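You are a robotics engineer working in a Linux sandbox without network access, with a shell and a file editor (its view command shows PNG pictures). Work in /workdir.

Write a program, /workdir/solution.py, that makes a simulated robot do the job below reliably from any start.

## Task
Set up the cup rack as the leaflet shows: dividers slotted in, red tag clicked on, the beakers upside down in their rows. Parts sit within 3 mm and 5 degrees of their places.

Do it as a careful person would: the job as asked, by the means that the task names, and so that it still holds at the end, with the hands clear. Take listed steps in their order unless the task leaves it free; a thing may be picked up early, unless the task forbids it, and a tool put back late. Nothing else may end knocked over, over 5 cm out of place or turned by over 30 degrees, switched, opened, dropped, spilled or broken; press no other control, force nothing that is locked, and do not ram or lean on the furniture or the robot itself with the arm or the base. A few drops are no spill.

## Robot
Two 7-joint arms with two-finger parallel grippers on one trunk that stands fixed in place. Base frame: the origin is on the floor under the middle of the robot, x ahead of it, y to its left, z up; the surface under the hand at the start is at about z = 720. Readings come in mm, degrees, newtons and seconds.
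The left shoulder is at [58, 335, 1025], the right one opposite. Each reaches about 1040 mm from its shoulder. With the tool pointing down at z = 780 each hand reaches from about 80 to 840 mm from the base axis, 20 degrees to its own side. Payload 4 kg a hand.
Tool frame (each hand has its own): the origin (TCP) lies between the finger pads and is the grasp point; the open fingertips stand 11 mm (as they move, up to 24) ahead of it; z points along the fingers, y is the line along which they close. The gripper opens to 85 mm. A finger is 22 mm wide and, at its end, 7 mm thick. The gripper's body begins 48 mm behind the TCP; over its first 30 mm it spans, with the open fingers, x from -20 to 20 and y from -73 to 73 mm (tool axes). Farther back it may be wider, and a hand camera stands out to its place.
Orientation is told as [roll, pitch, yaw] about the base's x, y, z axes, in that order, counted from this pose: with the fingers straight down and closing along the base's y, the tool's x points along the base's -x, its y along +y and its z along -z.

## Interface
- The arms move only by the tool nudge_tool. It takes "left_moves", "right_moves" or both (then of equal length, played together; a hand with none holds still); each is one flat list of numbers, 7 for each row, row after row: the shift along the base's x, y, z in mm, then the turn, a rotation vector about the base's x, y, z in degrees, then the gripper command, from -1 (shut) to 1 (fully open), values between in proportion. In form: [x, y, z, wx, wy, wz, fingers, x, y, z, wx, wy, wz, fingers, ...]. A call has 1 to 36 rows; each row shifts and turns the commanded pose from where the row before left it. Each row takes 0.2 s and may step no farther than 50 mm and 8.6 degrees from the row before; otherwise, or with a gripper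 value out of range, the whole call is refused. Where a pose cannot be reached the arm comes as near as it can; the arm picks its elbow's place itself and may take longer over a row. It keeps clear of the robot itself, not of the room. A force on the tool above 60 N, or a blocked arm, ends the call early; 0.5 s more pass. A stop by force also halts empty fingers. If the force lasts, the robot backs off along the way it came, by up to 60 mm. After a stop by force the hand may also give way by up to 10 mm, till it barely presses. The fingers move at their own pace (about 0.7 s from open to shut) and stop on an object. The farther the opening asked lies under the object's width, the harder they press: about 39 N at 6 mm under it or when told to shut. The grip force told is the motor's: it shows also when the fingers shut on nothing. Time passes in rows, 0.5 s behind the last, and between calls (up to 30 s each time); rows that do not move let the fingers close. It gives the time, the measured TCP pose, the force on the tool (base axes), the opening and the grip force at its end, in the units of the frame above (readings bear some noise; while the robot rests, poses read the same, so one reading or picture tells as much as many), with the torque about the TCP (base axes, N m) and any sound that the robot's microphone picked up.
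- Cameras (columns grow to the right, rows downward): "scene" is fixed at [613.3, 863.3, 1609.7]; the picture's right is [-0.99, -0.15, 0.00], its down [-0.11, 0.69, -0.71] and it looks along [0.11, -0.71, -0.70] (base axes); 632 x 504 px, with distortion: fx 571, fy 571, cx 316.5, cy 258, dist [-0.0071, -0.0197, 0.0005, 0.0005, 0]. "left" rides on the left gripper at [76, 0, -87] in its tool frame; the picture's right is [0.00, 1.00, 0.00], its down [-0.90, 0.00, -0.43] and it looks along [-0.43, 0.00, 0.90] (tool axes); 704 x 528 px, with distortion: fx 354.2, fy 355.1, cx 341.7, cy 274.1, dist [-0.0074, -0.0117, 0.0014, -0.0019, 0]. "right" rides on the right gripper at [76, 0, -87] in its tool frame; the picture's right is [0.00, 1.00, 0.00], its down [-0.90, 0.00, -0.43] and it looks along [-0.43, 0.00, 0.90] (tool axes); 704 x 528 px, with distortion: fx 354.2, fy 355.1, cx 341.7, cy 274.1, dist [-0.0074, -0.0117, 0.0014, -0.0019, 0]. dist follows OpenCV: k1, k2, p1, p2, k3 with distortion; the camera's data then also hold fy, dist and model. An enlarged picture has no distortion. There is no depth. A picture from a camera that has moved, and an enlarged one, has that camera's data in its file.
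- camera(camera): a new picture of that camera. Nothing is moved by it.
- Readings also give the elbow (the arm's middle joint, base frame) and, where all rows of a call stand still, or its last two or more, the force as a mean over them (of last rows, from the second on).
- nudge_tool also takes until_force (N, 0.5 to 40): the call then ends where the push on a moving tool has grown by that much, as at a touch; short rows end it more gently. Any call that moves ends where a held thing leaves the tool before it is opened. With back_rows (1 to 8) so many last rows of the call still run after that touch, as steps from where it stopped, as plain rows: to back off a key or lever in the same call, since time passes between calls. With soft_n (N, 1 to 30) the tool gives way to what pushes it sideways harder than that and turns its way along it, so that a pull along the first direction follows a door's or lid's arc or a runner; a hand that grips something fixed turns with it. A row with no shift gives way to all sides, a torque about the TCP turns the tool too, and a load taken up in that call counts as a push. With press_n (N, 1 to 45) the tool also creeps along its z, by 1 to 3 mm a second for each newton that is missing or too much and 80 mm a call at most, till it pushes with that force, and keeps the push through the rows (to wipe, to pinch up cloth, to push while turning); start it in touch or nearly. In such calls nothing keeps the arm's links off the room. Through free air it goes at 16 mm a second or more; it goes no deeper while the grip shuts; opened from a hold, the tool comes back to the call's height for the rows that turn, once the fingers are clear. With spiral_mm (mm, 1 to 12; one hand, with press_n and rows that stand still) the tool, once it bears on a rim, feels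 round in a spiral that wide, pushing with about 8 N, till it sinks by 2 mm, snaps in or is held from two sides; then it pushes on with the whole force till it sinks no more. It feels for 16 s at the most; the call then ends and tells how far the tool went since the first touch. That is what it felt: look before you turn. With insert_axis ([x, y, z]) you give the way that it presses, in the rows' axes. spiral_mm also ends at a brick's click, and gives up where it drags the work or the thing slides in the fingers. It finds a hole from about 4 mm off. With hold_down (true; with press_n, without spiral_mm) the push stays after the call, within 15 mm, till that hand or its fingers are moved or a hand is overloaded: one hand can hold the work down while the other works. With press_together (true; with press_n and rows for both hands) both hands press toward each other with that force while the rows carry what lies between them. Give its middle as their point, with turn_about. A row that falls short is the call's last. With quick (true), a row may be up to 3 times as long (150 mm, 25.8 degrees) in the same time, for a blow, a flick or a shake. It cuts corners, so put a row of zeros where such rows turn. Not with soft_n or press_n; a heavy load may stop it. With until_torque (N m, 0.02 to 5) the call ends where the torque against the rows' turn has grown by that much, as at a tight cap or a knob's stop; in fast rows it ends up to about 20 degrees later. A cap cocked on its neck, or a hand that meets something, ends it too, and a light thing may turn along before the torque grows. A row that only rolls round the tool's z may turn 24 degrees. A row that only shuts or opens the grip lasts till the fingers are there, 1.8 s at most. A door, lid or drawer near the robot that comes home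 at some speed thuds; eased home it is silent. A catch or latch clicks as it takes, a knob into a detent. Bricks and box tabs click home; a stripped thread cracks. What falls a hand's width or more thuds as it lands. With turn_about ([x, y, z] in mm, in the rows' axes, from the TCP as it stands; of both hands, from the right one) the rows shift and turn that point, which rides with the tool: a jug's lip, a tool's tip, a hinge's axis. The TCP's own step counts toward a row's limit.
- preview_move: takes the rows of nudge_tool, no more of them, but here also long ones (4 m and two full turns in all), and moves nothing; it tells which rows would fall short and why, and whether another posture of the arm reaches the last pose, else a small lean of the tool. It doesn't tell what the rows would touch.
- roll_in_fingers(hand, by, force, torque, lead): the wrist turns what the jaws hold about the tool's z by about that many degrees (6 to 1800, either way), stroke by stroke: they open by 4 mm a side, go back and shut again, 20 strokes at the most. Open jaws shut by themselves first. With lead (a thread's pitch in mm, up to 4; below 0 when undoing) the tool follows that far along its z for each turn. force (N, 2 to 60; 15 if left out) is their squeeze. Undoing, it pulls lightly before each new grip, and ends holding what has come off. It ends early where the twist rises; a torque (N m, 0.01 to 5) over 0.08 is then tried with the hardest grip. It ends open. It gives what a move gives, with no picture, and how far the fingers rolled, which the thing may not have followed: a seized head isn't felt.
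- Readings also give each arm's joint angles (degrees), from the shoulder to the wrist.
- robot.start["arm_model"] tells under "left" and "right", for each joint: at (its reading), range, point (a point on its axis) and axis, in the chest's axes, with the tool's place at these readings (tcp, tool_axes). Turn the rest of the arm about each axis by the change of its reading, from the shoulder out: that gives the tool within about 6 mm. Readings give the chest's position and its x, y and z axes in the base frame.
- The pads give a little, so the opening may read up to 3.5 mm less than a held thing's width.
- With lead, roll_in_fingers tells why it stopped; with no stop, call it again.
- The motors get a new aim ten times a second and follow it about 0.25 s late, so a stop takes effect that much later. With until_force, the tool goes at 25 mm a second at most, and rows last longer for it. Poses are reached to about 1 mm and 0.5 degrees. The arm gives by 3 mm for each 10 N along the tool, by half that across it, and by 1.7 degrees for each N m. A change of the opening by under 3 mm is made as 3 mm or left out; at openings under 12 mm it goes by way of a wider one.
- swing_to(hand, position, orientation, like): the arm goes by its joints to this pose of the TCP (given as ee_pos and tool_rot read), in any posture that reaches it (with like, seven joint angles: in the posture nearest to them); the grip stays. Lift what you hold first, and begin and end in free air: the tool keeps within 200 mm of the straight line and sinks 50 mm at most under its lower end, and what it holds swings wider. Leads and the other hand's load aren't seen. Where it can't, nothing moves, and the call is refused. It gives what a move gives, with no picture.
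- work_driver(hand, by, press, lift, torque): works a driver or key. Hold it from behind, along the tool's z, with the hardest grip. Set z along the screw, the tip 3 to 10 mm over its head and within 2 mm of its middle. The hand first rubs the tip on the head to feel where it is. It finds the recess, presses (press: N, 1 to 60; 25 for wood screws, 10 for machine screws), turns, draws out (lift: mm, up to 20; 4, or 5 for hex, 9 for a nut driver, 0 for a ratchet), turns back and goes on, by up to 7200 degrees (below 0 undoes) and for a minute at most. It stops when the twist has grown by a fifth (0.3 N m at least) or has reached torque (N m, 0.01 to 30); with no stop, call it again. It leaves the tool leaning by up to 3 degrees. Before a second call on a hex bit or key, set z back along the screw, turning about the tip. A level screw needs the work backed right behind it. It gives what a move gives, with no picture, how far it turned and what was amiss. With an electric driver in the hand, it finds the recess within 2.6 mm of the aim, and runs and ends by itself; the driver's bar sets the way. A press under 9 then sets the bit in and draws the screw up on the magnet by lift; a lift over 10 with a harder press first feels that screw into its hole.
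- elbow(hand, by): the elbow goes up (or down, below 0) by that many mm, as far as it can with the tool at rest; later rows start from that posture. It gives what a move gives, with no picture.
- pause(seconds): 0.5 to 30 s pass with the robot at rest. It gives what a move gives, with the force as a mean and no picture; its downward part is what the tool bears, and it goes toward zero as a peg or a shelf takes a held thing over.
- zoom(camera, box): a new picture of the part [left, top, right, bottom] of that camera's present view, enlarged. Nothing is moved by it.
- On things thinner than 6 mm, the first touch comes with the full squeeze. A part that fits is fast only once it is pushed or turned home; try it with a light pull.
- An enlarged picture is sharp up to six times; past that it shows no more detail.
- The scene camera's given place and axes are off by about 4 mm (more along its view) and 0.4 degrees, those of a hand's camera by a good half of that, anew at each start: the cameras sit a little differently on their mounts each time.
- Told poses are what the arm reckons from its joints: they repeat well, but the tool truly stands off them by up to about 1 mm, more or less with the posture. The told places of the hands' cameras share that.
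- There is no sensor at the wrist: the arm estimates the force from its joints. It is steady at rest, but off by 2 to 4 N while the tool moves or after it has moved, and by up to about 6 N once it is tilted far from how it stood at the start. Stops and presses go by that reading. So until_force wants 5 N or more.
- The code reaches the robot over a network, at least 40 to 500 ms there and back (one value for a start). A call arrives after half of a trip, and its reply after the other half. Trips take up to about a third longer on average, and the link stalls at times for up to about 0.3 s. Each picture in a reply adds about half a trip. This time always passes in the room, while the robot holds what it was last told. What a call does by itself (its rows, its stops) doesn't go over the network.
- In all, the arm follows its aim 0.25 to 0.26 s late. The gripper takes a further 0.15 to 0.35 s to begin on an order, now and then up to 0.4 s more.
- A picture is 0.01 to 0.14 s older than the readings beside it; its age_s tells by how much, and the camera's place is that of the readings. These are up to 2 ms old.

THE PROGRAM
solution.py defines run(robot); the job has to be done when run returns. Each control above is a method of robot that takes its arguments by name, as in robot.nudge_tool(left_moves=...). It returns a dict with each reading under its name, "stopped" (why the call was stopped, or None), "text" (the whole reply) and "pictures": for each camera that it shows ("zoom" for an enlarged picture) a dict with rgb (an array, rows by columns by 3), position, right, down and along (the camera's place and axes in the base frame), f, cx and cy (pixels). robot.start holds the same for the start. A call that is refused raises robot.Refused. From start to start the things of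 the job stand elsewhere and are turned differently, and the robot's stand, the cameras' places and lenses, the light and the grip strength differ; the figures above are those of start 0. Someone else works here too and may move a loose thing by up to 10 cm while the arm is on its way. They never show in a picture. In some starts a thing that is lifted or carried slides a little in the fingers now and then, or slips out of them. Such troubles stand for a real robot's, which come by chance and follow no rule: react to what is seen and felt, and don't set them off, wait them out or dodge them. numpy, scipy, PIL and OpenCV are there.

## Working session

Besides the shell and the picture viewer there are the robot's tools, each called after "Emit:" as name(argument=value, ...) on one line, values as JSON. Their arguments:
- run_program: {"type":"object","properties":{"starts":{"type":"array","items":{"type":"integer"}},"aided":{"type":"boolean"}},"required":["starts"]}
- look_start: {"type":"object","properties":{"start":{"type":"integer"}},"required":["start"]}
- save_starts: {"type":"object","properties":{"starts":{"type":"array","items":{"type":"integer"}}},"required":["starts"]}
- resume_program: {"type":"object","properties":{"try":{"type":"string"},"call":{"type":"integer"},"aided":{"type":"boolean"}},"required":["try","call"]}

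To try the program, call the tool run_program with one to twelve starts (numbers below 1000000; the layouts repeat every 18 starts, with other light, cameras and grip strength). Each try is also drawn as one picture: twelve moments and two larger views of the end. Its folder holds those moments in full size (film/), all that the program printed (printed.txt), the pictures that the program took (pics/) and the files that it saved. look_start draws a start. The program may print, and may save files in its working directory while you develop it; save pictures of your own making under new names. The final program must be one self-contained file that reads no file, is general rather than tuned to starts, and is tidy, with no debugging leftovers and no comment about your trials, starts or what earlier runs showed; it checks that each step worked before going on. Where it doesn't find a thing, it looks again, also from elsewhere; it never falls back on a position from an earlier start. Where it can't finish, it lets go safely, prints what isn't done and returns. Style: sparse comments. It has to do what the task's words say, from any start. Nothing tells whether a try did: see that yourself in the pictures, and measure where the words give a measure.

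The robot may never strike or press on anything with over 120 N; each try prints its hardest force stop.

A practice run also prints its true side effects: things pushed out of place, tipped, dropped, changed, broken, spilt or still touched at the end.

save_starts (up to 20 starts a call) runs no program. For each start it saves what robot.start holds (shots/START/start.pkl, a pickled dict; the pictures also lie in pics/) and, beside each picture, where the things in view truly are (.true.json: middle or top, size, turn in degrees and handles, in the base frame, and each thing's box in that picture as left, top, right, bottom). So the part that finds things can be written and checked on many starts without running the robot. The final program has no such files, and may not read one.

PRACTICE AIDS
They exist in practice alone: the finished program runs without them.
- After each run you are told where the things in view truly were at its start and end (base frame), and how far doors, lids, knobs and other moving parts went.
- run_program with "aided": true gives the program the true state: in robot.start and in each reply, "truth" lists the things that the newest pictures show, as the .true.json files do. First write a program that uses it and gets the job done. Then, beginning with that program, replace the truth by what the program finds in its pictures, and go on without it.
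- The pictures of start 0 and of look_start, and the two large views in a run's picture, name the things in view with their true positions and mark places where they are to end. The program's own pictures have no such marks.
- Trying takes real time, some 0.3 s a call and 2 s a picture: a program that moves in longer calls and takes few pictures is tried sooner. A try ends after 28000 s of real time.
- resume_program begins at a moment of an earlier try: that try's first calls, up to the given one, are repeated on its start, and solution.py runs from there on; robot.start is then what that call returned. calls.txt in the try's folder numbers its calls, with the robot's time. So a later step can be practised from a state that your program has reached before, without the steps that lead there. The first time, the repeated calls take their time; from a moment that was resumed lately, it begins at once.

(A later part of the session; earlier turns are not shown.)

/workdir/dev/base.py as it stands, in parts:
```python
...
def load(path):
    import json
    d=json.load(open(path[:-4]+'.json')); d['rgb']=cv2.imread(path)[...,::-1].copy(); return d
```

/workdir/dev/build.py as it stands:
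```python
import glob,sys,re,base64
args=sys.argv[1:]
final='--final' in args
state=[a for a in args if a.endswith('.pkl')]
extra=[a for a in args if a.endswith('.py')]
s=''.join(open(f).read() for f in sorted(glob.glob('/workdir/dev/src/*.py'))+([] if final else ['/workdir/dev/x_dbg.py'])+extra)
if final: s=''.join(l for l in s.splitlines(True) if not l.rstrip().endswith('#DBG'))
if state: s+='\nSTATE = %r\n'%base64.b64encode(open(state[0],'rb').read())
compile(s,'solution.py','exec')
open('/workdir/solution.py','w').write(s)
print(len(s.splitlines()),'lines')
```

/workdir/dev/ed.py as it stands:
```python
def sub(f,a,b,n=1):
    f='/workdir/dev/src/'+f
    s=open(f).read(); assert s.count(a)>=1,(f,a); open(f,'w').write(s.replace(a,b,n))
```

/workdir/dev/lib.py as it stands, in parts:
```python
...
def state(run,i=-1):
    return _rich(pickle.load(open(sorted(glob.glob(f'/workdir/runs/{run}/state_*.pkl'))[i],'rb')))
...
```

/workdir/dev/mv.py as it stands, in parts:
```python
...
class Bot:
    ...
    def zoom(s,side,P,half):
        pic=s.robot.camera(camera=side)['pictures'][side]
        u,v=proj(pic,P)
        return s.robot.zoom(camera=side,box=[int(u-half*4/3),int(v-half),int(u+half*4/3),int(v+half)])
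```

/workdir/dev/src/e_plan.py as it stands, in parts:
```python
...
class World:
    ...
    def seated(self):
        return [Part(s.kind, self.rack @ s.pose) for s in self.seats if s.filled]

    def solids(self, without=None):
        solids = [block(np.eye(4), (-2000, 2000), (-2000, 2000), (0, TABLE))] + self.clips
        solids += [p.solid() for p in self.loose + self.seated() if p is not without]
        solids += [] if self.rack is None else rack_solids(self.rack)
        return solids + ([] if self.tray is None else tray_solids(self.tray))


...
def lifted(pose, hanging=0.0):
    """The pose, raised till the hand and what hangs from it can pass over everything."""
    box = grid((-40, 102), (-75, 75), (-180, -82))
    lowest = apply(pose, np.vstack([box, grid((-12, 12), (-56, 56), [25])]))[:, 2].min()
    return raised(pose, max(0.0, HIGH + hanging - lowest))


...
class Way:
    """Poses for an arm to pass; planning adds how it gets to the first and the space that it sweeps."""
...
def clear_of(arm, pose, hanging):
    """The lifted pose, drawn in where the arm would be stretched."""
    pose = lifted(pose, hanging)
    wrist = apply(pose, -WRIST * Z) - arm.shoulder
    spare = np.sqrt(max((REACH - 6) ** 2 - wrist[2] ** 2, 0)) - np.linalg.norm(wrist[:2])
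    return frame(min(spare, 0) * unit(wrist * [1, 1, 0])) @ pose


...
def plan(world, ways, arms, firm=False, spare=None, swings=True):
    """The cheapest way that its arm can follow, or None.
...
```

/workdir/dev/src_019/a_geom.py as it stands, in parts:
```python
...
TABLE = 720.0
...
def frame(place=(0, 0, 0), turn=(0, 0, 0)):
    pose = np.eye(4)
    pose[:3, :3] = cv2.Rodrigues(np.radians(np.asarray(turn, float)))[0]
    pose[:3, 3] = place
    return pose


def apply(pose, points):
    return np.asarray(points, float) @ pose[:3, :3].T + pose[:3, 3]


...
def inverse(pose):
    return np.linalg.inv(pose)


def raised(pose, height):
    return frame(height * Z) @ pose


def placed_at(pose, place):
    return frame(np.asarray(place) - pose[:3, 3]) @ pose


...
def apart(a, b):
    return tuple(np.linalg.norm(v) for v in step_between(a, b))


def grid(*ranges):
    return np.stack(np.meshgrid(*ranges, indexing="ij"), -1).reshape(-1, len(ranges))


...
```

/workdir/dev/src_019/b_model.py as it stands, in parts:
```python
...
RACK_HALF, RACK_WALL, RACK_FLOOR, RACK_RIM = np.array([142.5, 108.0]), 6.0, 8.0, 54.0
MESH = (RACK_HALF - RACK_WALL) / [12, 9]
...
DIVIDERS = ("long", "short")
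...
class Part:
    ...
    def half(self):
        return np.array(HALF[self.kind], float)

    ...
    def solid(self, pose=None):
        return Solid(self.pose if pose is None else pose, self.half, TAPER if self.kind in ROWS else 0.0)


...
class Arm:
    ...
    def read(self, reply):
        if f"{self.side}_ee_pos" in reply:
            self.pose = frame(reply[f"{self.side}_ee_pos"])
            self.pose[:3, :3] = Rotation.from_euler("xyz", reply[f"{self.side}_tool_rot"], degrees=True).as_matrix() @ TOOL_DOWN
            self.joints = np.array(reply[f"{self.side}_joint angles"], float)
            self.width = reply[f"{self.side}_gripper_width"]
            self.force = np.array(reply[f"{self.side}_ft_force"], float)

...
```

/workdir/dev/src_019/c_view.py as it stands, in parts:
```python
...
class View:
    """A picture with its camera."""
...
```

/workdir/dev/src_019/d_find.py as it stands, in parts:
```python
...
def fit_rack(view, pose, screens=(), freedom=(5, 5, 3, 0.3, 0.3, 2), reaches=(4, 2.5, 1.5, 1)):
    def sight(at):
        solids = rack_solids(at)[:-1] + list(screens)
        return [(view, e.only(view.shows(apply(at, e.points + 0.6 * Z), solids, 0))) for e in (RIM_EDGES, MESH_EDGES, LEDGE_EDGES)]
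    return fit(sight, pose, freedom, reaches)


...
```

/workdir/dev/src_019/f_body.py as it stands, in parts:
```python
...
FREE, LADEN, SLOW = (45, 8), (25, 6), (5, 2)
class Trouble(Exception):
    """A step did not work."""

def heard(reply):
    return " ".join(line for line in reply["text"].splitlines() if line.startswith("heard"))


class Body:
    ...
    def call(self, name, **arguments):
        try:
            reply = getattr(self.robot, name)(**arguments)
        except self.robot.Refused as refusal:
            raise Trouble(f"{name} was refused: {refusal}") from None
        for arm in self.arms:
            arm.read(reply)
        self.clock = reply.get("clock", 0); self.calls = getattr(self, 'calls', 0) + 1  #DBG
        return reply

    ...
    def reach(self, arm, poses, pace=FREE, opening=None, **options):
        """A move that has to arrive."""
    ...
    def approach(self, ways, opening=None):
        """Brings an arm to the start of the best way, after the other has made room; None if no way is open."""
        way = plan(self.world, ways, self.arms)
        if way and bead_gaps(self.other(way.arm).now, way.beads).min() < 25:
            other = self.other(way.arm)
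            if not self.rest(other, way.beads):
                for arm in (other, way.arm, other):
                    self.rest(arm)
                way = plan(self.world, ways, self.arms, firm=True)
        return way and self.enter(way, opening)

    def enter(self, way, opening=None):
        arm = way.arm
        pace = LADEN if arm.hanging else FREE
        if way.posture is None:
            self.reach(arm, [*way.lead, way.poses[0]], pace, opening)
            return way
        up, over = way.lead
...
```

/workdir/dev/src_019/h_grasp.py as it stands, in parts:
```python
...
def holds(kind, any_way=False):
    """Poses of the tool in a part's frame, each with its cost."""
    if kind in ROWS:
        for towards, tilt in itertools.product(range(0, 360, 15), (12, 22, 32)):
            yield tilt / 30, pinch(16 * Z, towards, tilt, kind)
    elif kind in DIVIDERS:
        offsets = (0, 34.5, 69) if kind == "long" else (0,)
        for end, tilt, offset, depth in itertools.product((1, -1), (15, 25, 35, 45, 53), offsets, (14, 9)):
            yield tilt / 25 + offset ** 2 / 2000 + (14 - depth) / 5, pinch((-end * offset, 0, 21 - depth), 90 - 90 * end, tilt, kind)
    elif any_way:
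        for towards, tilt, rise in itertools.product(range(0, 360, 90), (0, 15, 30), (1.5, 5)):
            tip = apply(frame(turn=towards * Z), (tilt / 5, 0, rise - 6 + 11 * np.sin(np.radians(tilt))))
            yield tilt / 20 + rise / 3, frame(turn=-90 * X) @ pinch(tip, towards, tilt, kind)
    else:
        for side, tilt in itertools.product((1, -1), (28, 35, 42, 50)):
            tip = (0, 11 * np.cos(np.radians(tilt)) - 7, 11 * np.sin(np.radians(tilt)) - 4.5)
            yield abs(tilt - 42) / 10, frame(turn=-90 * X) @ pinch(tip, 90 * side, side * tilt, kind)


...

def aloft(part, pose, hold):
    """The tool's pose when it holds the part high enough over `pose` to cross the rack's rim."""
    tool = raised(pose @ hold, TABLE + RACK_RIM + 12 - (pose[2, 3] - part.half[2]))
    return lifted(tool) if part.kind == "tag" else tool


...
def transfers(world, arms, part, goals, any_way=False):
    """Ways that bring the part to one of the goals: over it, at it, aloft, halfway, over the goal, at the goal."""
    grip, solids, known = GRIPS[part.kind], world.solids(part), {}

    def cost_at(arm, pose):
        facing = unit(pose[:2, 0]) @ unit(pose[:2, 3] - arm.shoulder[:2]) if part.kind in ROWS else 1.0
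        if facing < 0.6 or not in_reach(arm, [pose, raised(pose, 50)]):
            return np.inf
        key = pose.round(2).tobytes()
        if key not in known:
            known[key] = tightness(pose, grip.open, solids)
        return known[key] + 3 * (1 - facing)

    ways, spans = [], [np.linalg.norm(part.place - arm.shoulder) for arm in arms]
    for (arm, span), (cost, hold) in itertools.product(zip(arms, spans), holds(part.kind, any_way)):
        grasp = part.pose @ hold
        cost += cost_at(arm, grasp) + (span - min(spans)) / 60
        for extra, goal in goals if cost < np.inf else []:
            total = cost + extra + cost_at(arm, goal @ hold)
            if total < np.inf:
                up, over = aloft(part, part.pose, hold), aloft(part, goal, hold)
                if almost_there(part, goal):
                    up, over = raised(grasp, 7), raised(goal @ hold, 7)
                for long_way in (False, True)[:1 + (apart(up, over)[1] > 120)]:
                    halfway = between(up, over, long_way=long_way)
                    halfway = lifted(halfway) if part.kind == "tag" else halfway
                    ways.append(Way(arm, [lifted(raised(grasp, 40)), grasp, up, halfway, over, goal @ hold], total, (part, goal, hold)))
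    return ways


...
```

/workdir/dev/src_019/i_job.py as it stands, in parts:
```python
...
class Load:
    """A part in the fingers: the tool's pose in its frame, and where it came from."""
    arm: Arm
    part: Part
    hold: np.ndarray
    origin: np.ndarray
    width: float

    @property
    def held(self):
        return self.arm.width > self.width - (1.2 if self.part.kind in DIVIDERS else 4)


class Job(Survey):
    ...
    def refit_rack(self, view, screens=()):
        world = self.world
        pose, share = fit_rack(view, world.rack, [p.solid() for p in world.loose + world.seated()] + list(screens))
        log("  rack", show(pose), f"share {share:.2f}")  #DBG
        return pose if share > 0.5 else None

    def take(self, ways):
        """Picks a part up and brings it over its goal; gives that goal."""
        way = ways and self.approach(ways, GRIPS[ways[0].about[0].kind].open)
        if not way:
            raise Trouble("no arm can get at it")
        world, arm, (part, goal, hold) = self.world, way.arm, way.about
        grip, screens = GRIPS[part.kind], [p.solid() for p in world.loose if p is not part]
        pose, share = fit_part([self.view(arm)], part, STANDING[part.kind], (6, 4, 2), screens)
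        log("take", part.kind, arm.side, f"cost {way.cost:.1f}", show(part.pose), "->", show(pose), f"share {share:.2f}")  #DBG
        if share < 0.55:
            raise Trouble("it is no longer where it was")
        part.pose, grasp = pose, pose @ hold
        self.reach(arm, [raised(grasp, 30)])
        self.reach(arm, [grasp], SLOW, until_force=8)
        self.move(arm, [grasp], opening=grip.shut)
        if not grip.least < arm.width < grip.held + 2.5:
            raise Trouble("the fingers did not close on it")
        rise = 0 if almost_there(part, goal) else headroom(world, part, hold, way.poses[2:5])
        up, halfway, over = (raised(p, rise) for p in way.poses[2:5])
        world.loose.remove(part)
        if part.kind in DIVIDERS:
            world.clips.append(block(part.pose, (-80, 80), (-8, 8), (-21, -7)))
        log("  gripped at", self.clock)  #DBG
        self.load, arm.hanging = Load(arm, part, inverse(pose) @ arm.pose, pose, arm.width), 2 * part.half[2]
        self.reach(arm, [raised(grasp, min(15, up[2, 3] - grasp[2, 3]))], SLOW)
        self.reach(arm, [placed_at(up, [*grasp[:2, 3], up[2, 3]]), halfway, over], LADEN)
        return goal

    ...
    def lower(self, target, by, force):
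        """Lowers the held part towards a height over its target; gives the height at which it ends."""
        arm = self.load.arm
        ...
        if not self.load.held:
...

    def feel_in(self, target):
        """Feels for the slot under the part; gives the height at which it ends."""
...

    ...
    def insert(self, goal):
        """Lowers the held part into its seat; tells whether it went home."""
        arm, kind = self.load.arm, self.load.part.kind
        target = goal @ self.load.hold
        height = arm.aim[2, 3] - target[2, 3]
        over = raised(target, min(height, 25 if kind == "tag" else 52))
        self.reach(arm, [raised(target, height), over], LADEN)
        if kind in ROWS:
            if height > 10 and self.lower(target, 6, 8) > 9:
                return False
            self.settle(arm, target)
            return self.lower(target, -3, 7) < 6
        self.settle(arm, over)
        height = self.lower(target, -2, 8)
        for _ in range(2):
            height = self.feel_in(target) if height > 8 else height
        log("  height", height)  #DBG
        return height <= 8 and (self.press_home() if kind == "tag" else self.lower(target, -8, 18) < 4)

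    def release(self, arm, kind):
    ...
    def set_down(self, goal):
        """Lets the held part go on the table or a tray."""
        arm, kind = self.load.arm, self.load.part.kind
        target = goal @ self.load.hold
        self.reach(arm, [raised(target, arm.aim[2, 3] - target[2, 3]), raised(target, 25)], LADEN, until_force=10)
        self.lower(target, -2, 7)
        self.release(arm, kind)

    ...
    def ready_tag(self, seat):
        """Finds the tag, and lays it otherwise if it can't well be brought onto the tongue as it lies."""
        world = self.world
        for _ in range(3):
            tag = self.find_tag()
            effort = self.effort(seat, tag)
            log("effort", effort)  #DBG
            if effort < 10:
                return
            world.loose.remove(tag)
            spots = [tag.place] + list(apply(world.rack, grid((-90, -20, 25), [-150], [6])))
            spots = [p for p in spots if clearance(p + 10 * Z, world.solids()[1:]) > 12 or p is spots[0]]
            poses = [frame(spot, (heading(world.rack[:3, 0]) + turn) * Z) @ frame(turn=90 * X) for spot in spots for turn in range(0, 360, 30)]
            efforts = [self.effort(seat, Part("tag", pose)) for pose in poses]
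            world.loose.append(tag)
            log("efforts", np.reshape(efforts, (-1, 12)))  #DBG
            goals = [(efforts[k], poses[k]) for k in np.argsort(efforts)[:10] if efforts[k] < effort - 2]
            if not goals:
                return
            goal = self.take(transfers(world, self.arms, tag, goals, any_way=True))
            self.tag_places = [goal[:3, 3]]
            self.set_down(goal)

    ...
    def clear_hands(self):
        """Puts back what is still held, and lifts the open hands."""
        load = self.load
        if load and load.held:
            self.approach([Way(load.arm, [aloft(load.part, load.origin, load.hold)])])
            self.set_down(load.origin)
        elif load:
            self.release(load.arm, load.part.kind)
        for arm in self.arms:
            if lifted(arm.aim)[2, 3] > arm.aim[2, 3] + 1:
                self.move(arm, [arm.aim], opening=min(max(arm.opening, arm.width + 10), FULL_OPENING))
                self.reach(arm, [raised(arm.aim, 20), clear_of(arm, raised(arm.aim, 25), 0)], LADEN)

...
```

```bash
cd /workdir; python3 - <<'E'
exec(open('dev/ed.py').read())
sub('i_job.py','''            spots = [tag.place] + list(apply(world.rack, grid((-90, -20, 25), [-150], [6])))
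''','''            spots = [tag.place] + [np.array([x, y, TABLE + 6]) for x, y, _ in apply(world.rack, grid((-90, -20, 25), [-150], [0]))]
''')
sub('h_grasp.py','(0, 15, 30), (1.5, 5))','(0, 15, 30, 42), (1.5, 5))')
sub('h_grasp.py','''                    ways.append(Way(arm, [lifted(raised(grasp, 40)), grasp, up, halfway, over, goal @ hold], total, (part, goal, hold)))''',
'''                    ways.append(Way(arm, [clear_of(arm, raised(grasp, 40), 0), grasp, up, halfway, over, goal @ hold], total, (part, goal, hold)))''')
sub('h_grasp.py','''def aloft(part, pose, hold):
    """The tool's pose when it holds the part high enough over `pose` to cross the rack's rim."""
    tool = raised(pose @ hold, TABLE + RACK_RIM + 12 - (pose[2, 3] - part.half[2]))
    return lifted(tool) if part.kind == "tag" else tool''','''def aloft(arm, part, pose, hold):
    """The tool's pose when it holds the part high enough over `pose` to cross the rack's rim."""
    tool = raised(pose @ hold, TABLE + RACK_RIM + 12 - (pose[2, 3] - part.half[2]))
    return clear_of(arm, tool, 0) if part.kind == "tag" else tool''')
sub('h_grasp.py','up, over = aloft(part, part.pose, hold), aloft(part, goal, hold)','up, over = aloft(arm, part, part.pose, hold), aloft(arm, part, goal, hold)')
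sub('i_job.py','''        up, halfway, over = (raised(p, rise) for p in way.poses[2:5])
''','''        up, halfway, over = (raised(p, rise) for p in way.poses[2:5])
        up = frame((grasp - way.poses[1])[:3, 3] * [1, 1, 0]) @ up
''')
sub('i_job.py','''Load(arm, part, inverse(pose) @ arm.pose, pose, arm.width)''','''Load(arm, part, inverse(pose) @ arm.pose, pose, arm.width, [up, halfway, over])''')
sub('i_job.py','''        self.reach(arm, [placed_at(up, [*grasp[:2, 3], up[2, 3]]), halfway, over], LADEN)''','''        self.reach(arm, [up, halfway, over], LADEN)''')
sub('i_job.py','''    """A part in the fingers: the tool's pose in its frame, and where it came from."""''','''    """A part in the fingers: the tool's pose in its frame, where it came from and the poses that it is carried through."""''')
sub('i_job.py','''    width: float

''','''    width: float
    path: list

''')
sub('i_job.py','''            self.approach([Way(load.arm, [aloft(load.part, load.origin, load.hold)])])
            self.set_down(load.origin)
''','''            arm = load.arm
            passed = np.argmin([np.dot(apart(arm.aim, pose), (1, 3)) for pose in load.path])
            self.reach(arm, [raised(arm.aim, max(0, load.path[passed][2, 3] - arm.aim[2, 3])), *load.path[passed::-1]], LADEN)
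            self.set_down(load.origin)
''')
sub('i_job.py','''        self.lower(target, -2, 7)
        self.release(arm, kind)''','''        if self.lower(target, -2, 7) > 8 and kind in DIVIDERS:
            self.feel_in(target)
        self.release(arm, kind)''')
sub('i_job.py','''self.lower(target, -8, 18) < 4)''','''self.lower(target, -8, 18) < 7)''')
sub('i_job.py','''        world = self.world
        pose, share = fit_rack(view, world.rack, [p.solid() for p in world.loose + world.seated()] + list(screens))
''','''        """The rack as this view shows it; its mesh may mislead the fit by one square."""
        world = self.world
        screens = [p.solid() for p in world.loose + world.seated()] + list(screens)
        pose, share = fit_rack(view, world.rack, screens)
        if share < 0.65:
            starts = [pose @ frame(shift * [*MESH, 0]) for shift in grid((-1, 0, 1), (-1, 0, 1), [0])]
            pose, share = max((fit_rack(view, start, screens) for start in starts), key=lambda f: f[1])
''')
sub('f_body.py','''        return way and self.enter(way, opening)

    def enter(self, way, opening=None):
''','''        try:
            return way and self.enter(way, opening)
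        except Refusal:
            way = plan(self.world, ways, self.arms, firm=True, swings=False)
            return way and self.enter(way, opening)

    def enter(self, way, opening=None):
''')
sub('f_body.py','''def heard(reply):''','''class Refusal(Trouble):
    """The robot turned a call down."""


def heard(reply):''')
sub('f_body.py','raise Trouble(f"{name} was refused','raise Refusal(f"{name} was refused')
E
python3 dev/build.py dev/x_all.py
cat > dev/t1.py <<'E'
exec(open('/workdir/dev/lib.py').read())
job=state('019_start10',1); w=job.world
w.rack=w.rack
import json
for f in sorted(glob.glob('runs/019_start10/pics/*zoom.png'))[2:4]:
    v=View(load(f)); t=time.time(); job.refit_rack(v,job.arms[0].solids()[:0]); print(time.time()-t)
E
python3 dev/t1.py; timeout 550 python3 dev/sim.py 7 15 13 0 2>&1 | cut -c1-150
```

```text
1683 lines
  rack [725.14, -122.03, 721.04] ypr [-90.33, -0.35, 0.05] share 0.74
0.5207109451293945
  rack [727.29, -113.31, 719.62] ypr [-90.59, -0.19, 0.34] share 0.33
0.5085833072662354
== 7 17
   red tag NONE 0
   green beaker 4 NONE 0
== 15 16
   red tag NONE 0
   green beaker 3 NONE 0
   green beaker 4 NONE 0
== 13 16
   red tag NONE 0
   brown beaker 4 NONE 0
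   white beaker 4 NONE 0
== 0 18
   red tag NONE 0
```

```bash
cd /workdir; python3 - <<'E'
exec(open('dev/ed.py').read())
sub('i_job.py','''[pose @ frame(shift * [*MESH, 0]) for shift in grid((-1, 0, 1), (-1, 0, 1), [0])]''','''[world.rack @ frame(shift) for shift in grid(*[(-13, -6.5, 0, 6.5, 13)] * 2, [0])]''')
E
python3 dev/t1.py;python3 dev/build.py dev/x_all.py
```

```text
  rack [725.06, -122.01, 721.12] ypr [-90.32, -0.33, 0.04] share 0.74
1.4095706939697266
  rack [725.76, -119.16, 721.11] ypr [-90.75, -0.33, 0.04] share 0.72
1.4301893711090088
1683 lines
```

Emit:
run_program(starts=[8,9,12,13,14,15,16,17,25,22,18,19], aided=true)

```text
start 8: the program ran to its end; ended at 699 s after 420 calls; force stops 0; side effects: none; picture: runs/020_start8/film.png
truly, at the start (base frame, mm): cup rack middle [717.0, -16.0, 747.0], turned -90.0 degrees; long divider middle [727.0, 356.0, 747.0], turned 180.0 degrees; long divider middle [727.0, 318.0, 747.0], turned 180.0 degrees; short divider middle [763.0, 278.0, 747.0], turned 180.0 degrees; short divider middle [763.0, 238.0, 747.0], turned 180.0 degrees; short divider middle [763.0, 198.0, 747.0], turned 180.0 degrees; espresso beaker middle [617.0, -306.0, 763.0], turned 0.0 degrees; espresso beaker middle [617.0, -232.0, 763.0], turned 0.0 degrees; espresso beaker middle [763.0, -380.0, 763.0], turned 0.0 degrees; espresso beaker middle [617.0, -380.0, 763.0], turned 0.0 degrees; espresso beaker middle [836.0, -306.0, 763.0], turned 0.0 degrees; espresso beaker middle [836.0, -232.0, 763.0], turned 0.0 degrees; espresso beaker middle [763.0, -306.0, 763.0], turned 0.0 degrees; espresso beaker middle [763.0, -232.0, 763.0], turned 0.0 degrees; espresso beaker middle [690.0, -306.0,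 763.0], turned 0.0 degrees; espresso beaker middle [690.0, -232.0, 763.0], turned 0.0 degrees
truly, at the end (base frame, mm): cup rack middle [718.0, -16.0, 747.0], turned -90.0 degrees; long divider middle [761.0, -16.0, 749.0], turned 90.0 degrees; long divider middle [692.0, -16.0, 749.0], turned 90.0 degrees; short divider middle [726.0, 52.0, 749.0], turned 180.0 degrees; short divider middle [726.0, -16.0, 749.0], turned -180.0 degrees; short divider middle [726.0, -86.0, 749.0], turned 180.0 degrees; espresso beaker middle [658.0, 19.0, 765.0], turned 30.0 degrees; espresso beaker middle [658.0, -50.0, 765.0], turned 16.0 degrees; espresso beaker middle [656.0, 87.0, 765.0], turned 45.0 degrees; espresso beaker middle [657.0, -120.0, 765.0], turned 45.0 degrees; espresso beaker middle [726.0, -120.0, 765.0], turned 15.0 degrees; espresso beaker middle [725.0, 88.0, 765.0], turned 32.0 degrees; espresso beaker middle [726.0, -51.0, 765.0], turned 29.0 degrees; espresso beaker middle [727.0, 19.0, 765.0], turned 31.0 degrees; espresso beaker middle [796.0, -119.0, 765.0], turned 31.0 degrees; espresso beaker middle [796.0, -50.0, 765.0], turned 31.0 degrees

start 9: the program ran to its end; ended at 216 s after 146 calls; force stops 0; side effects: none; picture: runs/020_start9/film.png
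truly, at the start (base frame, mm): cup rack middle [682.0, -116.0, 747.0], turned -90.0 degrees; long divider middle [723.0, 253.0, 747.0], turned -178.0 degrees; long divider middle [725.0, 215.0, 747.0], turned -178.0 degrees; short divider middle [762.0, 176.0, 747.0], turned -178.0 degrees; short divider middle [764.0, 136.0, 747.0], turned -178.0 degrees; short divider middle [765.0, 96.0, 747.0], turned -178.0 degrees; espresso beaker middle [617.0, -406.0, 763.0], turned 0.0 degrees; espresso beaker middle [617.0, -332.0, 763.0], turned 0.0 degrees; espresso beaker middle [763.0, -480.0, 763.0], turned 0.0 degrees; espresso beaker middle [617.0, -480.0, 763.0], turned 0.0 degrees; espresso beaker middle [836.0, -406.0, 763.0], turned 0.0 degrees; espresso beaker middle [836.0, -332.0, 763.0], turned 0.0 degrees; espresso beaker middle [763.0, -406.0, 763.0], turned 0.0 degrees; espresso beaker middle [763.0, -332.0, 763.0], turned 0.0 degrees; espresso beaker middle [690.0, -406.0, 763.0], turned 0.0 degrees; espresso beaker middle [690.0, -332.0, 763.0], turned 0.0 degrees
truly, at the end (base frame, mm): cup rack middle [682.0, -116.0, 747.0], turned -90.0 degrees; long divider middle [724.0, -116.0, 749.0], turned 90.0 degrees; long divider middle [655.0, -116.0, 749.0], turned 90.0 degrees; short divider middle [689.0, -47.0, 749.0], turned -180.0 degrees; short divider middle [690.0, -117.0, 749.0], turned -180.0 degrees; short divider middle [690.0, -186.0, 749.0], turned -180.0 degrees; espresso beaker middle [617.0, -406.0, 763.0], turned 0.0 degrees; espresso beaker middle [617.0, -332.0, 763.0], turned 0.0 degrees; espresso beaker middle [763.0, -480.0, 763.0], turned 0.0 degrees; espresso beaker middle [617.0, -480.0, 763.0], turned 0.0 degrees; espresso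 beaker middle [836.0, -406.0, 763.0], turned 0.0 degrees; espresso beaker middle [836.0, -332.0, 763.0], turned 0.0 degrees; espresso beaker middle [763.0, -406.0, 763.0], turned 0.0 degrees; espresso beaker middle [763.0, -332.0, 763.0], turned 0.0 degrees; espresso beaker middle [690.0, -406.0, 763.0], turned 0.0 degrees; espresso beaker middle [690.0, -332.0, 763.0], turned 0.0 degrees
red tag: no arm can get at it
red tag: no arm can get at it
red tag: no arm can get at it
red tag: no arm can get at it
red tag: no arm can get at it
red tag: no arm can get at it
Traceback (most recent call last):
  File "solution.py", line 1678, in run
    job.complete(seat)
    ~~~~~~~~~~~~^^^^^^
  File "solution.py", line 1606, in complete
    raise Trouble(f"the {seat.name} could not be put in")
<run_path>.Trouble: the red tag could not be put in

start 12: the program ran to its end; ended at 308 s after 181 calls; force stops 0; side effects: none; picture: runs/020_start12/film.png
truly, at the start (base frame, mm): 
truly, at the end (base frame, mm): 
middle short divider: the left hand did not arrive (stopped in row 11 (left hand): the held thing left the tool; the commanded pose is now the measured one)
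left short divider: no arm can get at it
left short divider: no arm can get at it
left short divider: no arm can get at it
left short divider: no arm can get at it
left short divider: no arm can get at it
left short divider: no arm can get at it
Traceback (most recent call last):
  File "solution.py", line 1678, in run
    job.complete(seat)
    ~~~~~~~~~~~~^^^^^^
  File "solution.py", line 1606, in complete
    raise Trouble(f"the {seat.name} could not be put in")
<run_path>.Trouble: the left short divider could not be put in

start 13: the program ran to its end; ended at 312 s after 135 calls; force stops 0; side effects: none; picture: runs/020_start13/film.png
truly, at the start (base frame, mm): 
truly, at the end (base frame, mm): 
red tag: no arm can get at it
red tag: no arm can get at it
red tag: no arm can get at it
red tag: no arm can get at it
red tag: no arm can get at it
red tag: no arm can get at it
Traceback (most recent call last):
  File "solution.py", line 1678, in run
    job.complete(seat)
    ~~~~~~~~~~~~^^^^^^
  File "solution.py", line 1606, in complete
    raise Trouble(f"the {seat.name} could not be put in")
<run_path>.Trouble: the red tag could not be put in

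start 14: the program ran to its end; ended at 166 s after 88 calls; force stops 0; side effects: none; picture: runs/020_start14/film.png
truly, at the start (base frame, mm): cup rack middle [713.0, -55.0, 747.0], turned -91.0 degrees; long divider middle [727.0, 306.0, 747.0], turned 180.0 degrees; long divider middle [727.0, 268.0, 747.0], turned 180.0 degrees; short divider middle [763.0, 228.0, 747.0], turned 180.0 degrees; short divider middle [763.0, 188.0, 747.0], turned 180.0 degrees; short divider middle [763.0, 148.0, 747.0], turned 180.0 degrees; espresso beaker middle [617.0, -356.0, 763.0], turned 0.0 degrees; espresso beaker middle [617.0, -282.0, 763.0], turned 0.0 degrees; espresso beaker middle [763.0, -430.0, 763.0], turned 0.0 degrees; espresso beaker middle [617.0, -430.0, 763.0], turned 0.0 degrees; espresso beaker middle [836.0, -356.0, 763.0], turned 0.0 degrees; espresso beaker middle [836.0, -282.0, 763.0], turned 0.0 degrees; espresso beaker middle [763.0, -356.0, 763.0], turned 0.0 degrees; espresso beaker middle [763.0, -282.0, 763.0], turned 0.0 degrees; espresso beaker middle [690.0, -356.0, 763.0], turned 0.0 degrees; espresso beaker middle [690.0, -282.0, 763.0], turned 0.0 degrees
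truly, at the end (base frame, mm): cup rack middle [713.0, -55.0, 747.0], turned -91.0 degrees; long divider middle [756.0, -56.0, 749.0], turned 89.0 degrees; long divider middle [687.0, -55.0, 749.0], turned 89.0 degrees; short divider middle [763.0, 228.0, 747.0], turned -180.0 degrees; short divider middle [763.0, 188.0, 747.0], turned -180.0 degrees; short divider middle [763.0, 148.0, 747.0], turned -180.0 degrees; espresso beaker middle [617.0, -356.0, 763.0], turned 0.0 degrees; espresso beaker middle [617.0, -282.0, 763.0], turned 0.0 degrees; espresso beaker middle [763.0, -430.0, 763.0], turned 0.0 degrees; espresso beaker middle [617.0, -430.0, 763.0], turned 0.0 degrees; espresso beaker middle [836.0, -356.0, 763.0], turned 0.0 degrees; espresso beaker middle [836.0, -282.0, 763.0], turned 0.0 degrees; espresso beaker middle [763.0, -356.0, 763.0], turned 0.0 degrees; espresso beaker middle [763.0, -282.0, 763.0], turned 0.0 degrees; espresso beaker middle [690.0, -356.0, 763.0], turned 0.0 degrees; espresso beaker middle [690.0, -282.0, 763.0], turned 0.0 degrees
right short divider: no arm can get at it
right short divider: no arm can get at it
right short divider: no arm can get at it
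right short divider: no arm can get at it
right short divider: no arm can get at it
right short divider: no arm can get at it
Traceback (most recent call last):
  File "solution.py", line 1678, in run
    job.complete(seat)
    ~~~~~~~~~~~~^^^^^^
  File "solution.py", line 1606, in complete
    raise Trouble(f"the {seat.name} could not be put in")
<run_path>.Trouble: the right short divider could not be put in

start 15: the program ran to its end; ended at 170 s after 118 calls; force stops 0; side effects: none; picture: runs/020_start15/film.png
truly, at the start (base frame, mm): 
truly, at the end (base frame, mm): 
back long divider: the right hand did not arrive (stopped in row 18 (right hand): the held thing left the tool; the commanded pose is now the measured one)
front long divider: no arm can get at it
front long divider: no arm can get at it
front long divider: no arm can get at it
front long divider: no arm can get at it
front long divider: no arm can get at it
front long divider: no arm can get at it
Traceback (most recent call last):
  File "solution.py", line 1678, in run
    job.complete(seat)
    ~~~~~~~~~~~~^^^^^^
  File "solution.py", line 1606, in complete
    raise Trouble(f"the {seat.name} could not be put in")
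<run_path>.Trouble: the front long divider could not be put in

start 16: the program ran to its end; ended at 679 s after 454 calls; force stops 0; side effects: none; picture: runs/020_start16/film.png
truly, at the start (base frame, mm): 
truly, at the end (base frame, mm): cup rack middle [721.0, -66.0, 747.0], turned -90.0 degrees; long divider middle [695.0, -66.0, 749.0], turned 90.0 degrees; long divider middle [764.0, -66.0, 749.0], turned 90.0 degrees; short divider middle [730.0, 2.0, 749.0], turned 180.0 degrees; short divider middle [730.0, -66.0, 749.0], turned 180.0 degrees; short divider middle [730.0, -136.0, 749.0], turned 180.0 degrees; espresso beaker middle [660.0, -100.0, 765.0], turned 28.0 degrees; espresso beaker middle [659.0, -31.0, 765.0], turned 28.0 degrees; espresso beaker middle [659.0, 38.0, 765.0], turned 28.0 degrees; espresso beaker middle [661.0, -169.0, 765.0], turned 44.0 degrees; espresso beaker middle [728.0, -168.0, 765.0], turned 28.0 degrees; espresso beaker middle [728.0, -100.0, 765.0], turned 28.0 degrees; espresso beaker middle [728.0, -31.0, 765.0], turned 28.0 degrees; espresso beaker middle [729.0, 37.0, 765.0], turned 28.0 degrees; espresso beaker middle [798.0, -100.0, 765.0], turned 28.0 degrees; espresso beaker middle [798.0, -30.0, 765.0], turned 28.0 degrees
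middle short divider: it is not to be seen in its place
white beaker 1: it is no longer where it was

start 17: the program ran to its end; ended at 793 s after 453 calls; force stops 0; side effects: none; picture: runs/020_start17/film.png
truly, at the start (base frame, mm): cup rack middle [717.0, -116.0, 747.0], turned -90.0 degrees; long divider middle [744.0, 254.0, 747.0], turned 168.0 degrees; long divider middle [736.0, 217.0, 747.0], turned 168.0 degrees; short divider middle [763.0, 171.0, 747.0], turned 168.0 degrees; short divider middle [755.0, 131.0, 747.0], turned 168.0 degrees; short divider middle [746.0, 92.0, 747.0], turned 168.0 degrees; espresso beaker middle [617.0, -406.0, 763.0], turned 0.0 degrees; espresso beaker middle [617.0, -332.0, 763.0], turned 0.0 degrees; espresso beaker middle [763.0, -480.0, 763.0], turned 0.0 degrees; espresso beaker middle [617.0, -480.0, 763.0], turned 0.0 degrees; espresso beaker middle [836.0, -406.0, 763.0], turned 0.0 degrees; espresso beaker middle [836.0, -332.0, 763.0], turned 0.0 degrees; espresso beaker middle [763.0, -406.0, 763.0], turned 0.0 degrees; espresso beaker middle [763.0, -332.0, 763.0], turned 0.0 degrees; espresso beaker middle [690.0, -406.0, 763.0], turned 0.0 degrees; espresso beaker middle [690.0, -332.0, 763.0], turned 0.0 degrees
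truly, at the end (base frame, mm): cup rack middle [718.0, -114.0, 747.0], turned -89.0 degrees; long divider middle [761.0, -113.0, 749.0], turned 91.0 degrees; long divider middle [692.0, -115.0, 749.0], turned 91.0 degrees; short divider middle [726.0, -114.0, 749.0], turned -179.0 degrees; short divider middle [724.0, -45.0, 749.0], turned -179.0 degrees; short divider middle [728.0, -183.0, 749.0], turned -179.0 degrees; espresso beaker middle [658.0, -149.0, 765.0], turned 31.0 degrees; espresso beaker middle [656.0, -80.0, 765.0], turned 31.0 degrees; espresso beaker middle [655.0, -12.0, 765.0], turned 46.0 degrees; espresso beaker middle [660.0, -218.0, 765.0], turned 46.0 degrees; espresso beaker middle [728.0, -217.0, 765.0], turned 15.0 degrees; espresso beaker middle [726.0, -147.0, 765.0], turned 31.0 degrees; espresso beaker middle [726.0, -79.0, 765.0], turned 31.0 degrees; espresso beaker middle [723.0, -9.0, 765.0], turned 31.0 degrees; espresso beaker middle [797.0, -146.0, 765.0], turned 30.0 degrees; espresso beaker middle [794.0, -8.0, 765.0], turned 16.0 degrees
right short divider: the right hand did not arrive (stopped in row 9 (right hand): the arm was blocked (upper arm on something outside); the commanded pose is now the measured one)
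right short divider: the right hand did not arrive (stopped in row 2 (right hand): the arm was blocked (upper arm on something outside); the commanded pose is now the measured one)
right short divider: the right hand did not arrive (stopped in row 2 (right hand): the arm was blocked (upper arm on something outside); the commanded pose is now the measured one)
right short divider: the right hand did not arrive (stopped in row 11 (right hand): the arm was blocked (upper arm on something outside); the commanded pose is now the measured one)

start 25: the program ran to its end; ended at 181 s after 128 calls; force stops 0; side effects: none; picture: runs/020_start25/film.png
truly, at the start (base frame, mm): 
truly, at the end (base frame, mm): 
back long divider: the right hand did not arrive (stopped in row 18 (right hand): the held thing left the tool; the commanded pose is now the measured one)
front long divider: no arm can get at it
front long divider: no arm can get at it
front long divider: no arm can get at it
front long divider: no arm can get at it
front long divider: no arm can get at it
front long divider: no arm can get at it
Traceback (most recent call last):
  File "solution.py", line 1678, in run
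    job.complete(seat)
    ~~~~~~~~~~~~^^^^^^
  File "solution.py", line 1606, in complete
    raise Trouble(f"the {seat.name} could not be put in")
<run_path>.Trouble: the front long divider could not be put in

start 22: the program ran to its end; ended at 746 s after 410 calls; force stops 0; side effects: none; picture: runs/020_start22/film.png
truly, at the start (base frame, mm): 
truly, at the end (base frame, mm): cup rack middle [718.0, 34.0, 747.0], turned -90.0 degrees; long divider middle [691.0, 34.0, 749.0], turned 90.0 degrees; long divider middle [760.0, 34.0, 749.0], turned 90.0 degrees; short divider middle [725.0, 103.0, 749.0], turned 180.0 degrees; short divider middle [725.0, 34.0, 749.0], turned 180.0 degrees; short divider middle [725.0, -35.0, 749.0], turned -180.0 degrees; espresso beaker middle [658.0, 68.0, 765.0], turned 32.0 degrees; espresso beaker middle [657.0, -2.0, 765.0], turned 16.0 degrees; espresso beaker middle [657.0, 137.0, 765.0], turned 62.0 degrees; espresso beaker middle [657.0, -70.0, 765.0], turned 32.0 degrees; espresso beaker middle [726.0, 68.0, 765.0], turned 32.0 degrees; espresso beaker middle [725.0, 136.0, 765.0], turned 32.0 degrees; espresso beaker middle [726.0, -1.0, 765.0], turned 17.0 degrees; espresso beaker middle [726.0, -70.0, 765.0], turned 17.0 degrees; espresso beaker middle [795.0, 137.0, 765.0], turned 32.0 degrees; espresso beaker middle [795.0, -1.0, 765.0], turned 2.0 degrees
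back long divider: it is not in the fingers as it should be

start 18: the program ran to its end; ended at 765 s after 385 calls; force stops 0; side effects: none; picture: runs/020_start18/film.png
truly, at the start (base frame, mm): 
truly, at the end (base frame, mm): cup rack middle [717.0, 34.0, 747.0], turned -90.0 degrees; long divider middle [760.0, 34.0, 749.0], turned 90.0 degrees; long divider middle [691.0, 34.0, 749.0], turned 90.0 degrees; short divider middle [725.0, -35.0, 749.0], turned 180.0 degrees; short divider middle [725.0, 103.0, 749.0], turned 180.0 degrees; short divider middle [725.0, 34.0, 749.0], turned 180.0 degrees; espresso beaker middle [655.0, 70.0, 765.0], turned 31.0 degrees; espresso beaker middle [657.0, -1.0, 765.0], turned 16.0 degrees; espresso beaker middle [656.0, 137.0, 765.0], turned 30.0 degrees; espresso beaker middle [657.0, -68.0, 765.0], turned 31.0 degrees; espresso beaker middle [725.0, 69.0, 765.0], turned 30.0 degrees; espresso beaker middle [725.0, 138.0, 765.0], turned 31.0 degrees; espresso beaker middle [725.0, -70.0, 765.0], turned 31.0 degrees; espresso beaker middle [725.0, 0.0, 765.0], turned 31.0 degrees; espresso beaker middle [795.0, 138.0, 765.0], turned 31.0 degrees; espresso beaker middle [795.0, 0.0, 765.0], turned 16.0 degrees

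start 19: the program ran to its end; ended at 695 s after 420 calls; force stops 0; side effects: none; picture: runs/020_start19/film.png
truly, at the start (base frame, mm): 
truly, at the end (base frame, mm): 
red tag: it does not go in
red tag: the tag was not found
red tag: the tag was not found
red tag: the tag was not found
red tag: the tag was not found
red tag: the tag was not found
Traceback (most recent call last):
  File "solution.py", line 1678, in run
    job.complete(seat)
    ~~~~~~~~~~~~^^^^^^
  File "solution.py", line 1606, in complete
    raise Trouble(f"the {seat.name} could not be put in")
<run_path>.Trouble: the red tag could not be put in
```

```bash
cd /workdir; python3 dev/rep.py 020_start12 020_start15 020_start25 020_start16 020_start17 020_start19 020_start22 020_start8 020_start18| cut -c1-200 | grep -v "no arm can"; for k in 12 15 25; do grep -B3 -A12 "left the tool" runs/020_start$k/log.txt | grep -v "^  #" | head -8 | cut -c1-150; ls runs/020_start$k/pics/*.png | tail -3; done
```

```text
== 020_start12   #180 307.3 m
    slip after 4.4 s
      #76 145.2 move left 14 rows to [720.1 -16.3 837.7] off [ 8.1 82.8  0.6] 0.76 w 0.0 F [-1.5 -0.3  0.1]   stopped in row 11 (left hand): the held thing left the tool; the commanded pose is now the
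    bl1.0/z-0.0(0.75) fl0.2/z0.1(0.74) SPIRAL rs1.0/z0.8 ms0.1/z0.7
    ['  File "solution.py", line 1606, in complete', '    raise Trouble(f"the {seat.name} could not be put in")', '<run_path>.Trouble: the left short divider could not be put in']
== 020_start15   #117 169.8 m
    slip after 5.5 s
      #17 28.7 move right 18 rows to [ 602.5 -471.5  837.7] off [-0.7  0.5  0.7] 0.17 w 0.0 F [-0.5  0.4  0.6]   stopped in row 18 (right hand): the held thing left the tool; the commanded pose is now
    SPIRAL bl0.3/z6.0(0.75)
    ['  File "solution.py", line 1606, in complete', '    raise Trouble(f"the {seat.name} could not be put in")', '<run_path>.Trouble: the front long divider could not be put in']
== 020_start16   #454 678.7 m
    TROUBLE middle short divider: it is not to be seen in its place
      held [-3.84, 0.2, 1.87] ypr [0.15, 0.31, -0.07] share 0.63
    TROUBLE white beaker 1: it is no longer where it was
    TRUE 67.2 2.0 1.2 69.8 0.7 2.0 2.0 2.7 2.0 2.0 1.3 1.0
    bl0.2/z0.3(0.72) fl0.6/z-0.1(0.71) SPIRAL rs0.6/z0.1(0.76) ms0.6/z0.3(0.38) ms0.4/z0.2 ls0.8/z0.9(0.71) SPIRAL rt0.4/z1.3 b2.6 b0.5 b1.8 b0.7 b2.7 b0.7 b1.1 g2.6 g0.8 g2.5 g1.0 g1.3 g1.7 w1.1 w0.9
== 020_start17   #453 792.5 m
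      held [1.92, 0.41, 6.27] ypr [-0.06, -7.66, 0.16] share 0.98
      #70 145.5 move right 9 rows to [ 652.4 -329.8  877.1] off [-19.8 -12.2   9.2] 6.12 w 85.3 F [-0.4 -1.  -1.6]   stopped in row 9 (right hand): the arm was blocked (upper arm on something outside)
    TROUBLE right short divider: the right hand did not arrive (stopped in row 9 (right hand): the arm was blocked (upper arm on something outside); the commanded pose is now the measured one)
      #93 198.7 move right 2 rows to [ 648.2 -330.2  876.9] off [ 2.  17.3 10.7] 2.73 w 85.3 F [1.4 1.3 0. ]   stopped in row 2 (right hand): the arm was blocked (upper arm on something outside); the 
    TROUBLE right short divider: the right hand did not arrive (stopped in row 2 (right hand): the arm was blocked (upper arm on something outside); the commanded pose is now the measured one)
      #116 244.8 move right 4 rows to [ 649.1 -328.2  875.1] off [ 2.7 13.9 11.3] 2.52 w 85.3 F [1.4 0.4 0.9]   stopped in row 2 (right hand): the arm was blocked (upper arm on something outside); the
    TROUBLE right short divider: the right hand did not arrive (stopped in row 2 (right hand): the arm was blocked (upper arm on something outside); the commanded pose is now the measured one)
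      #139 303.7 move right 11 rows to [ 647.5 -329.6  876.7] off [-3.1 -3.1  0.4] 2.10 w 85.3 F [ 1.4 -0.3 -1.1]   stopped in row 11 (right hand): the arm was blocked (upper arm on something outside)
    TROUBLE right short divider: the right hand did not arrive (stopped in row 11 (right hand): the arm was blocked (upper arm on something outside); the commanded pose is now the measured one)
    TRUE 1.5 68.0 1.5 69.4 1.8 0.7 1.8 0.6 0.0 1.1 1.0 1.1
    SPIRAL bl0.6/z0.3(0.73) fl0.2/z0.7(0.73) SPIRAL SPIRAL rs0.1/z0.0(0.78) ms0.8/z0.6(0.79) ls0.7/z1.0(0.74) rt0.3/z1.2 b1.0 b1.5 b0.9 b0.8 g1.4 g0.5 g0.9 g1.1 w0.8 w0.8 w0.9 w0.7
== 020_start18   #385 765.2 m
    TRUE 0.9 68.4 1.0 69.1 0.6 0.6 0.5 0.5 0.6 1.9 1.0 1.7
    bl0.1/z0.3(0.74) fl0.1/z-0.2(0.7) rs0.3/z-0.1 ms0.7/z0.3 ls0.5/z0.5(0.78) SPIRAL rt0.3/z1.4 b2.2 b0.2 b0.4 b0.2 b0.9 g1.3 g0.9 g0.6 g0.9 w1.9 w1.0 w1.8 w1.0 w0.8
== 020_start19   #419 694.8 m
      held [-1.17, -0.93, -4.88] ypr [-0.45, -0.61, 0.13] share 0.92
      held [-0.1, -5.33, 0.02] ypr [0.04, -0.04, -1.0] share 1.00
      held [-0.48, 2.06, 6.83] ypr [0.01, -0.25, 1.0] share 0.52
      held [0.86, -0.47, -1.36] ypr [0.01, 0.07, -1.49] share 0.58
    TROUBLE red tag: it does not go in
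    TROUBLE red tag: the tag was not found
    TROUBLE red tag: the tag was not found
    TROUBLE red tag: the tag was not found
    TROUBLE red tag: the tag was not found
    TROUBLE red tag: the tag was not found
    bl0.9/z-0.1(0.79) fl1.1/z-0.0(0.7) rs0.5/z-0.4(0.75) ms0.2/z-0.1(0.76) ls0.2/z0.2(0.78) SPIRAL SPIRAL
    ['  File "solution.py", line 1606, in complete', '    raise Trouble(f"the {seat.name} could not be put in")', '<run_path>.Trouble: the red tag could not be put in']
== 020_start22   #410 746.1 m
      held [-6.56, 0.12, 0.86] ypr [0.09, 0.17, 0.01] share 0.42
    TROUBLE back long divider: it is not in the fingers as it should be
    TRUE 1.3 68.1 1.0 68.3 1.5 1.0 0.9 0.7 1.1 1.9 1.5 0.6
    bl0.3/z-0.1 fl0.7/z-0.4(0.75) rs0.2/z-0.1(0.78) ms0.4/z0.6 ls0.1/z0.6 rt0.3/z1.3 b0.9 b1.1 b0.3 b0.7 g1.7 g2.3 g1.1 g0.8 g1.9 g0.6 w0.5 w1.0 w1.6 w1.0
== 020_start25   #127 180.9 m
    slip after 5.7 s
      #18 33.4 move right 18 rows to [ 615.2 -463.   836.2] off [-0.2  0.1  0.4] 0.39 w 0.0 F [ 0.9  1.3 -1.1]   stopped in row 18 (right hand): the held thing left the tool; the commanded pose is now
    SPIRAL SPIRAL bl0.9/z7.6
    ['  File "solution.py", line 1606, in complete', '    raise Trouble(f"the {seat.name} could not be put in")', '<run_path>.Trouble: the front long divider could not be put in']
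== 020_start8   #420 699.1 m
      held [-0.08, 4.34, 0.19] ypr [-0.0, 0.0, -0.0] share 0.97
    TRUE 69.9 68.1 1.0 0.8 1.2 1.3 0.3 0.6 0.9 1.5 1.3 0.6
    bl0.2/z0.1(0.75) fl1.2/z-0.2(0.71) rs0.4/z0.1(0.76) ms0.2/z0.5(0.78) ls0.8/z0.5(0.73) rt0.3/z1.2 b2.0 b1.0 b2.2 b0.5 b1.5 b1.3 g1.9 g1.5 g0.7 g0.7 g0.4 w1.9 w0.8 w0.7 w0.6 w1.0
  gripped at 140.8
TROUBLE middle short divider: the left hand did not arrive (stopped in row 11 (left hand): the held thing left the tool; the commanded pose is now the
rack [727.2, -16.27, 718.96] ypr [-89.98, 0.15, -0.04]
noted []
noted [('short', 753, 276, 747)]
noted []
runs/020_start12/pics/211_left.png
runs/020_start12/pics/213_left.png
runs/020_start12/pics/215_left.png
  gripped at 23.2
TROUBLE back long divider: the right hand did not arrive (stopped in row 18 (right hand): the held thing left the tool; the commanded pose is now the 
rack [572.65, -451.33, 719.84] ypr [-134.95, 0.11, -0.08]
noted [('short', 570, -427, 747)]
noted [('long', 823, -178, 747), ('short', 775, -292, 747), ('short', 801, -261, 747), ('short', 750, -322, 747)]
take long right cost 3.1 [823.19, -178.41, 747.0] ypr [-39.49, 0.0, 0.0] -> [823.41, -177.88, 746.98] ypr [-39.46, 0.0, 0.0] share 1.00
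runs/020_start15/pics/135_right.png
runs/020_start15/pics/137_right.png
runs/020_start15/pics/139_right.png
  gripped at 27.7
TROUBLE back long divider: the right hand did not arrive (stopped in row 18 (right hand): the held thing left the tool; the commanded pose is now the 
rack [583.73, -446.02, 718.66] ypr [-135.55, -0.14, 0.11]
noted []
noted [('long', 846, -183, 747), ('short', 814, -263, 747), ('short', 786, -290, 747), ('short', 757, -318, 747)]
noted [('short', 813, -261, 747), ('short', 784, -289, 747), ('short', 755, -317, 747)]
runs/020_start25/pics/147_right.png
runs/020_start25/pics/150_right.png
runs/020_start25/pics/152_right.png
```

```bash
cd /workdir; python3 - <<'E'
import cv2,numpy as np
ims=[cv2.imread(f'runs/020_start{k}/film.png')[600:] for k in (12,15,25,19)]
cv2.imwrite('/tmp/m.png',np.vstack(ims))
E
```

```text
(no output)
```

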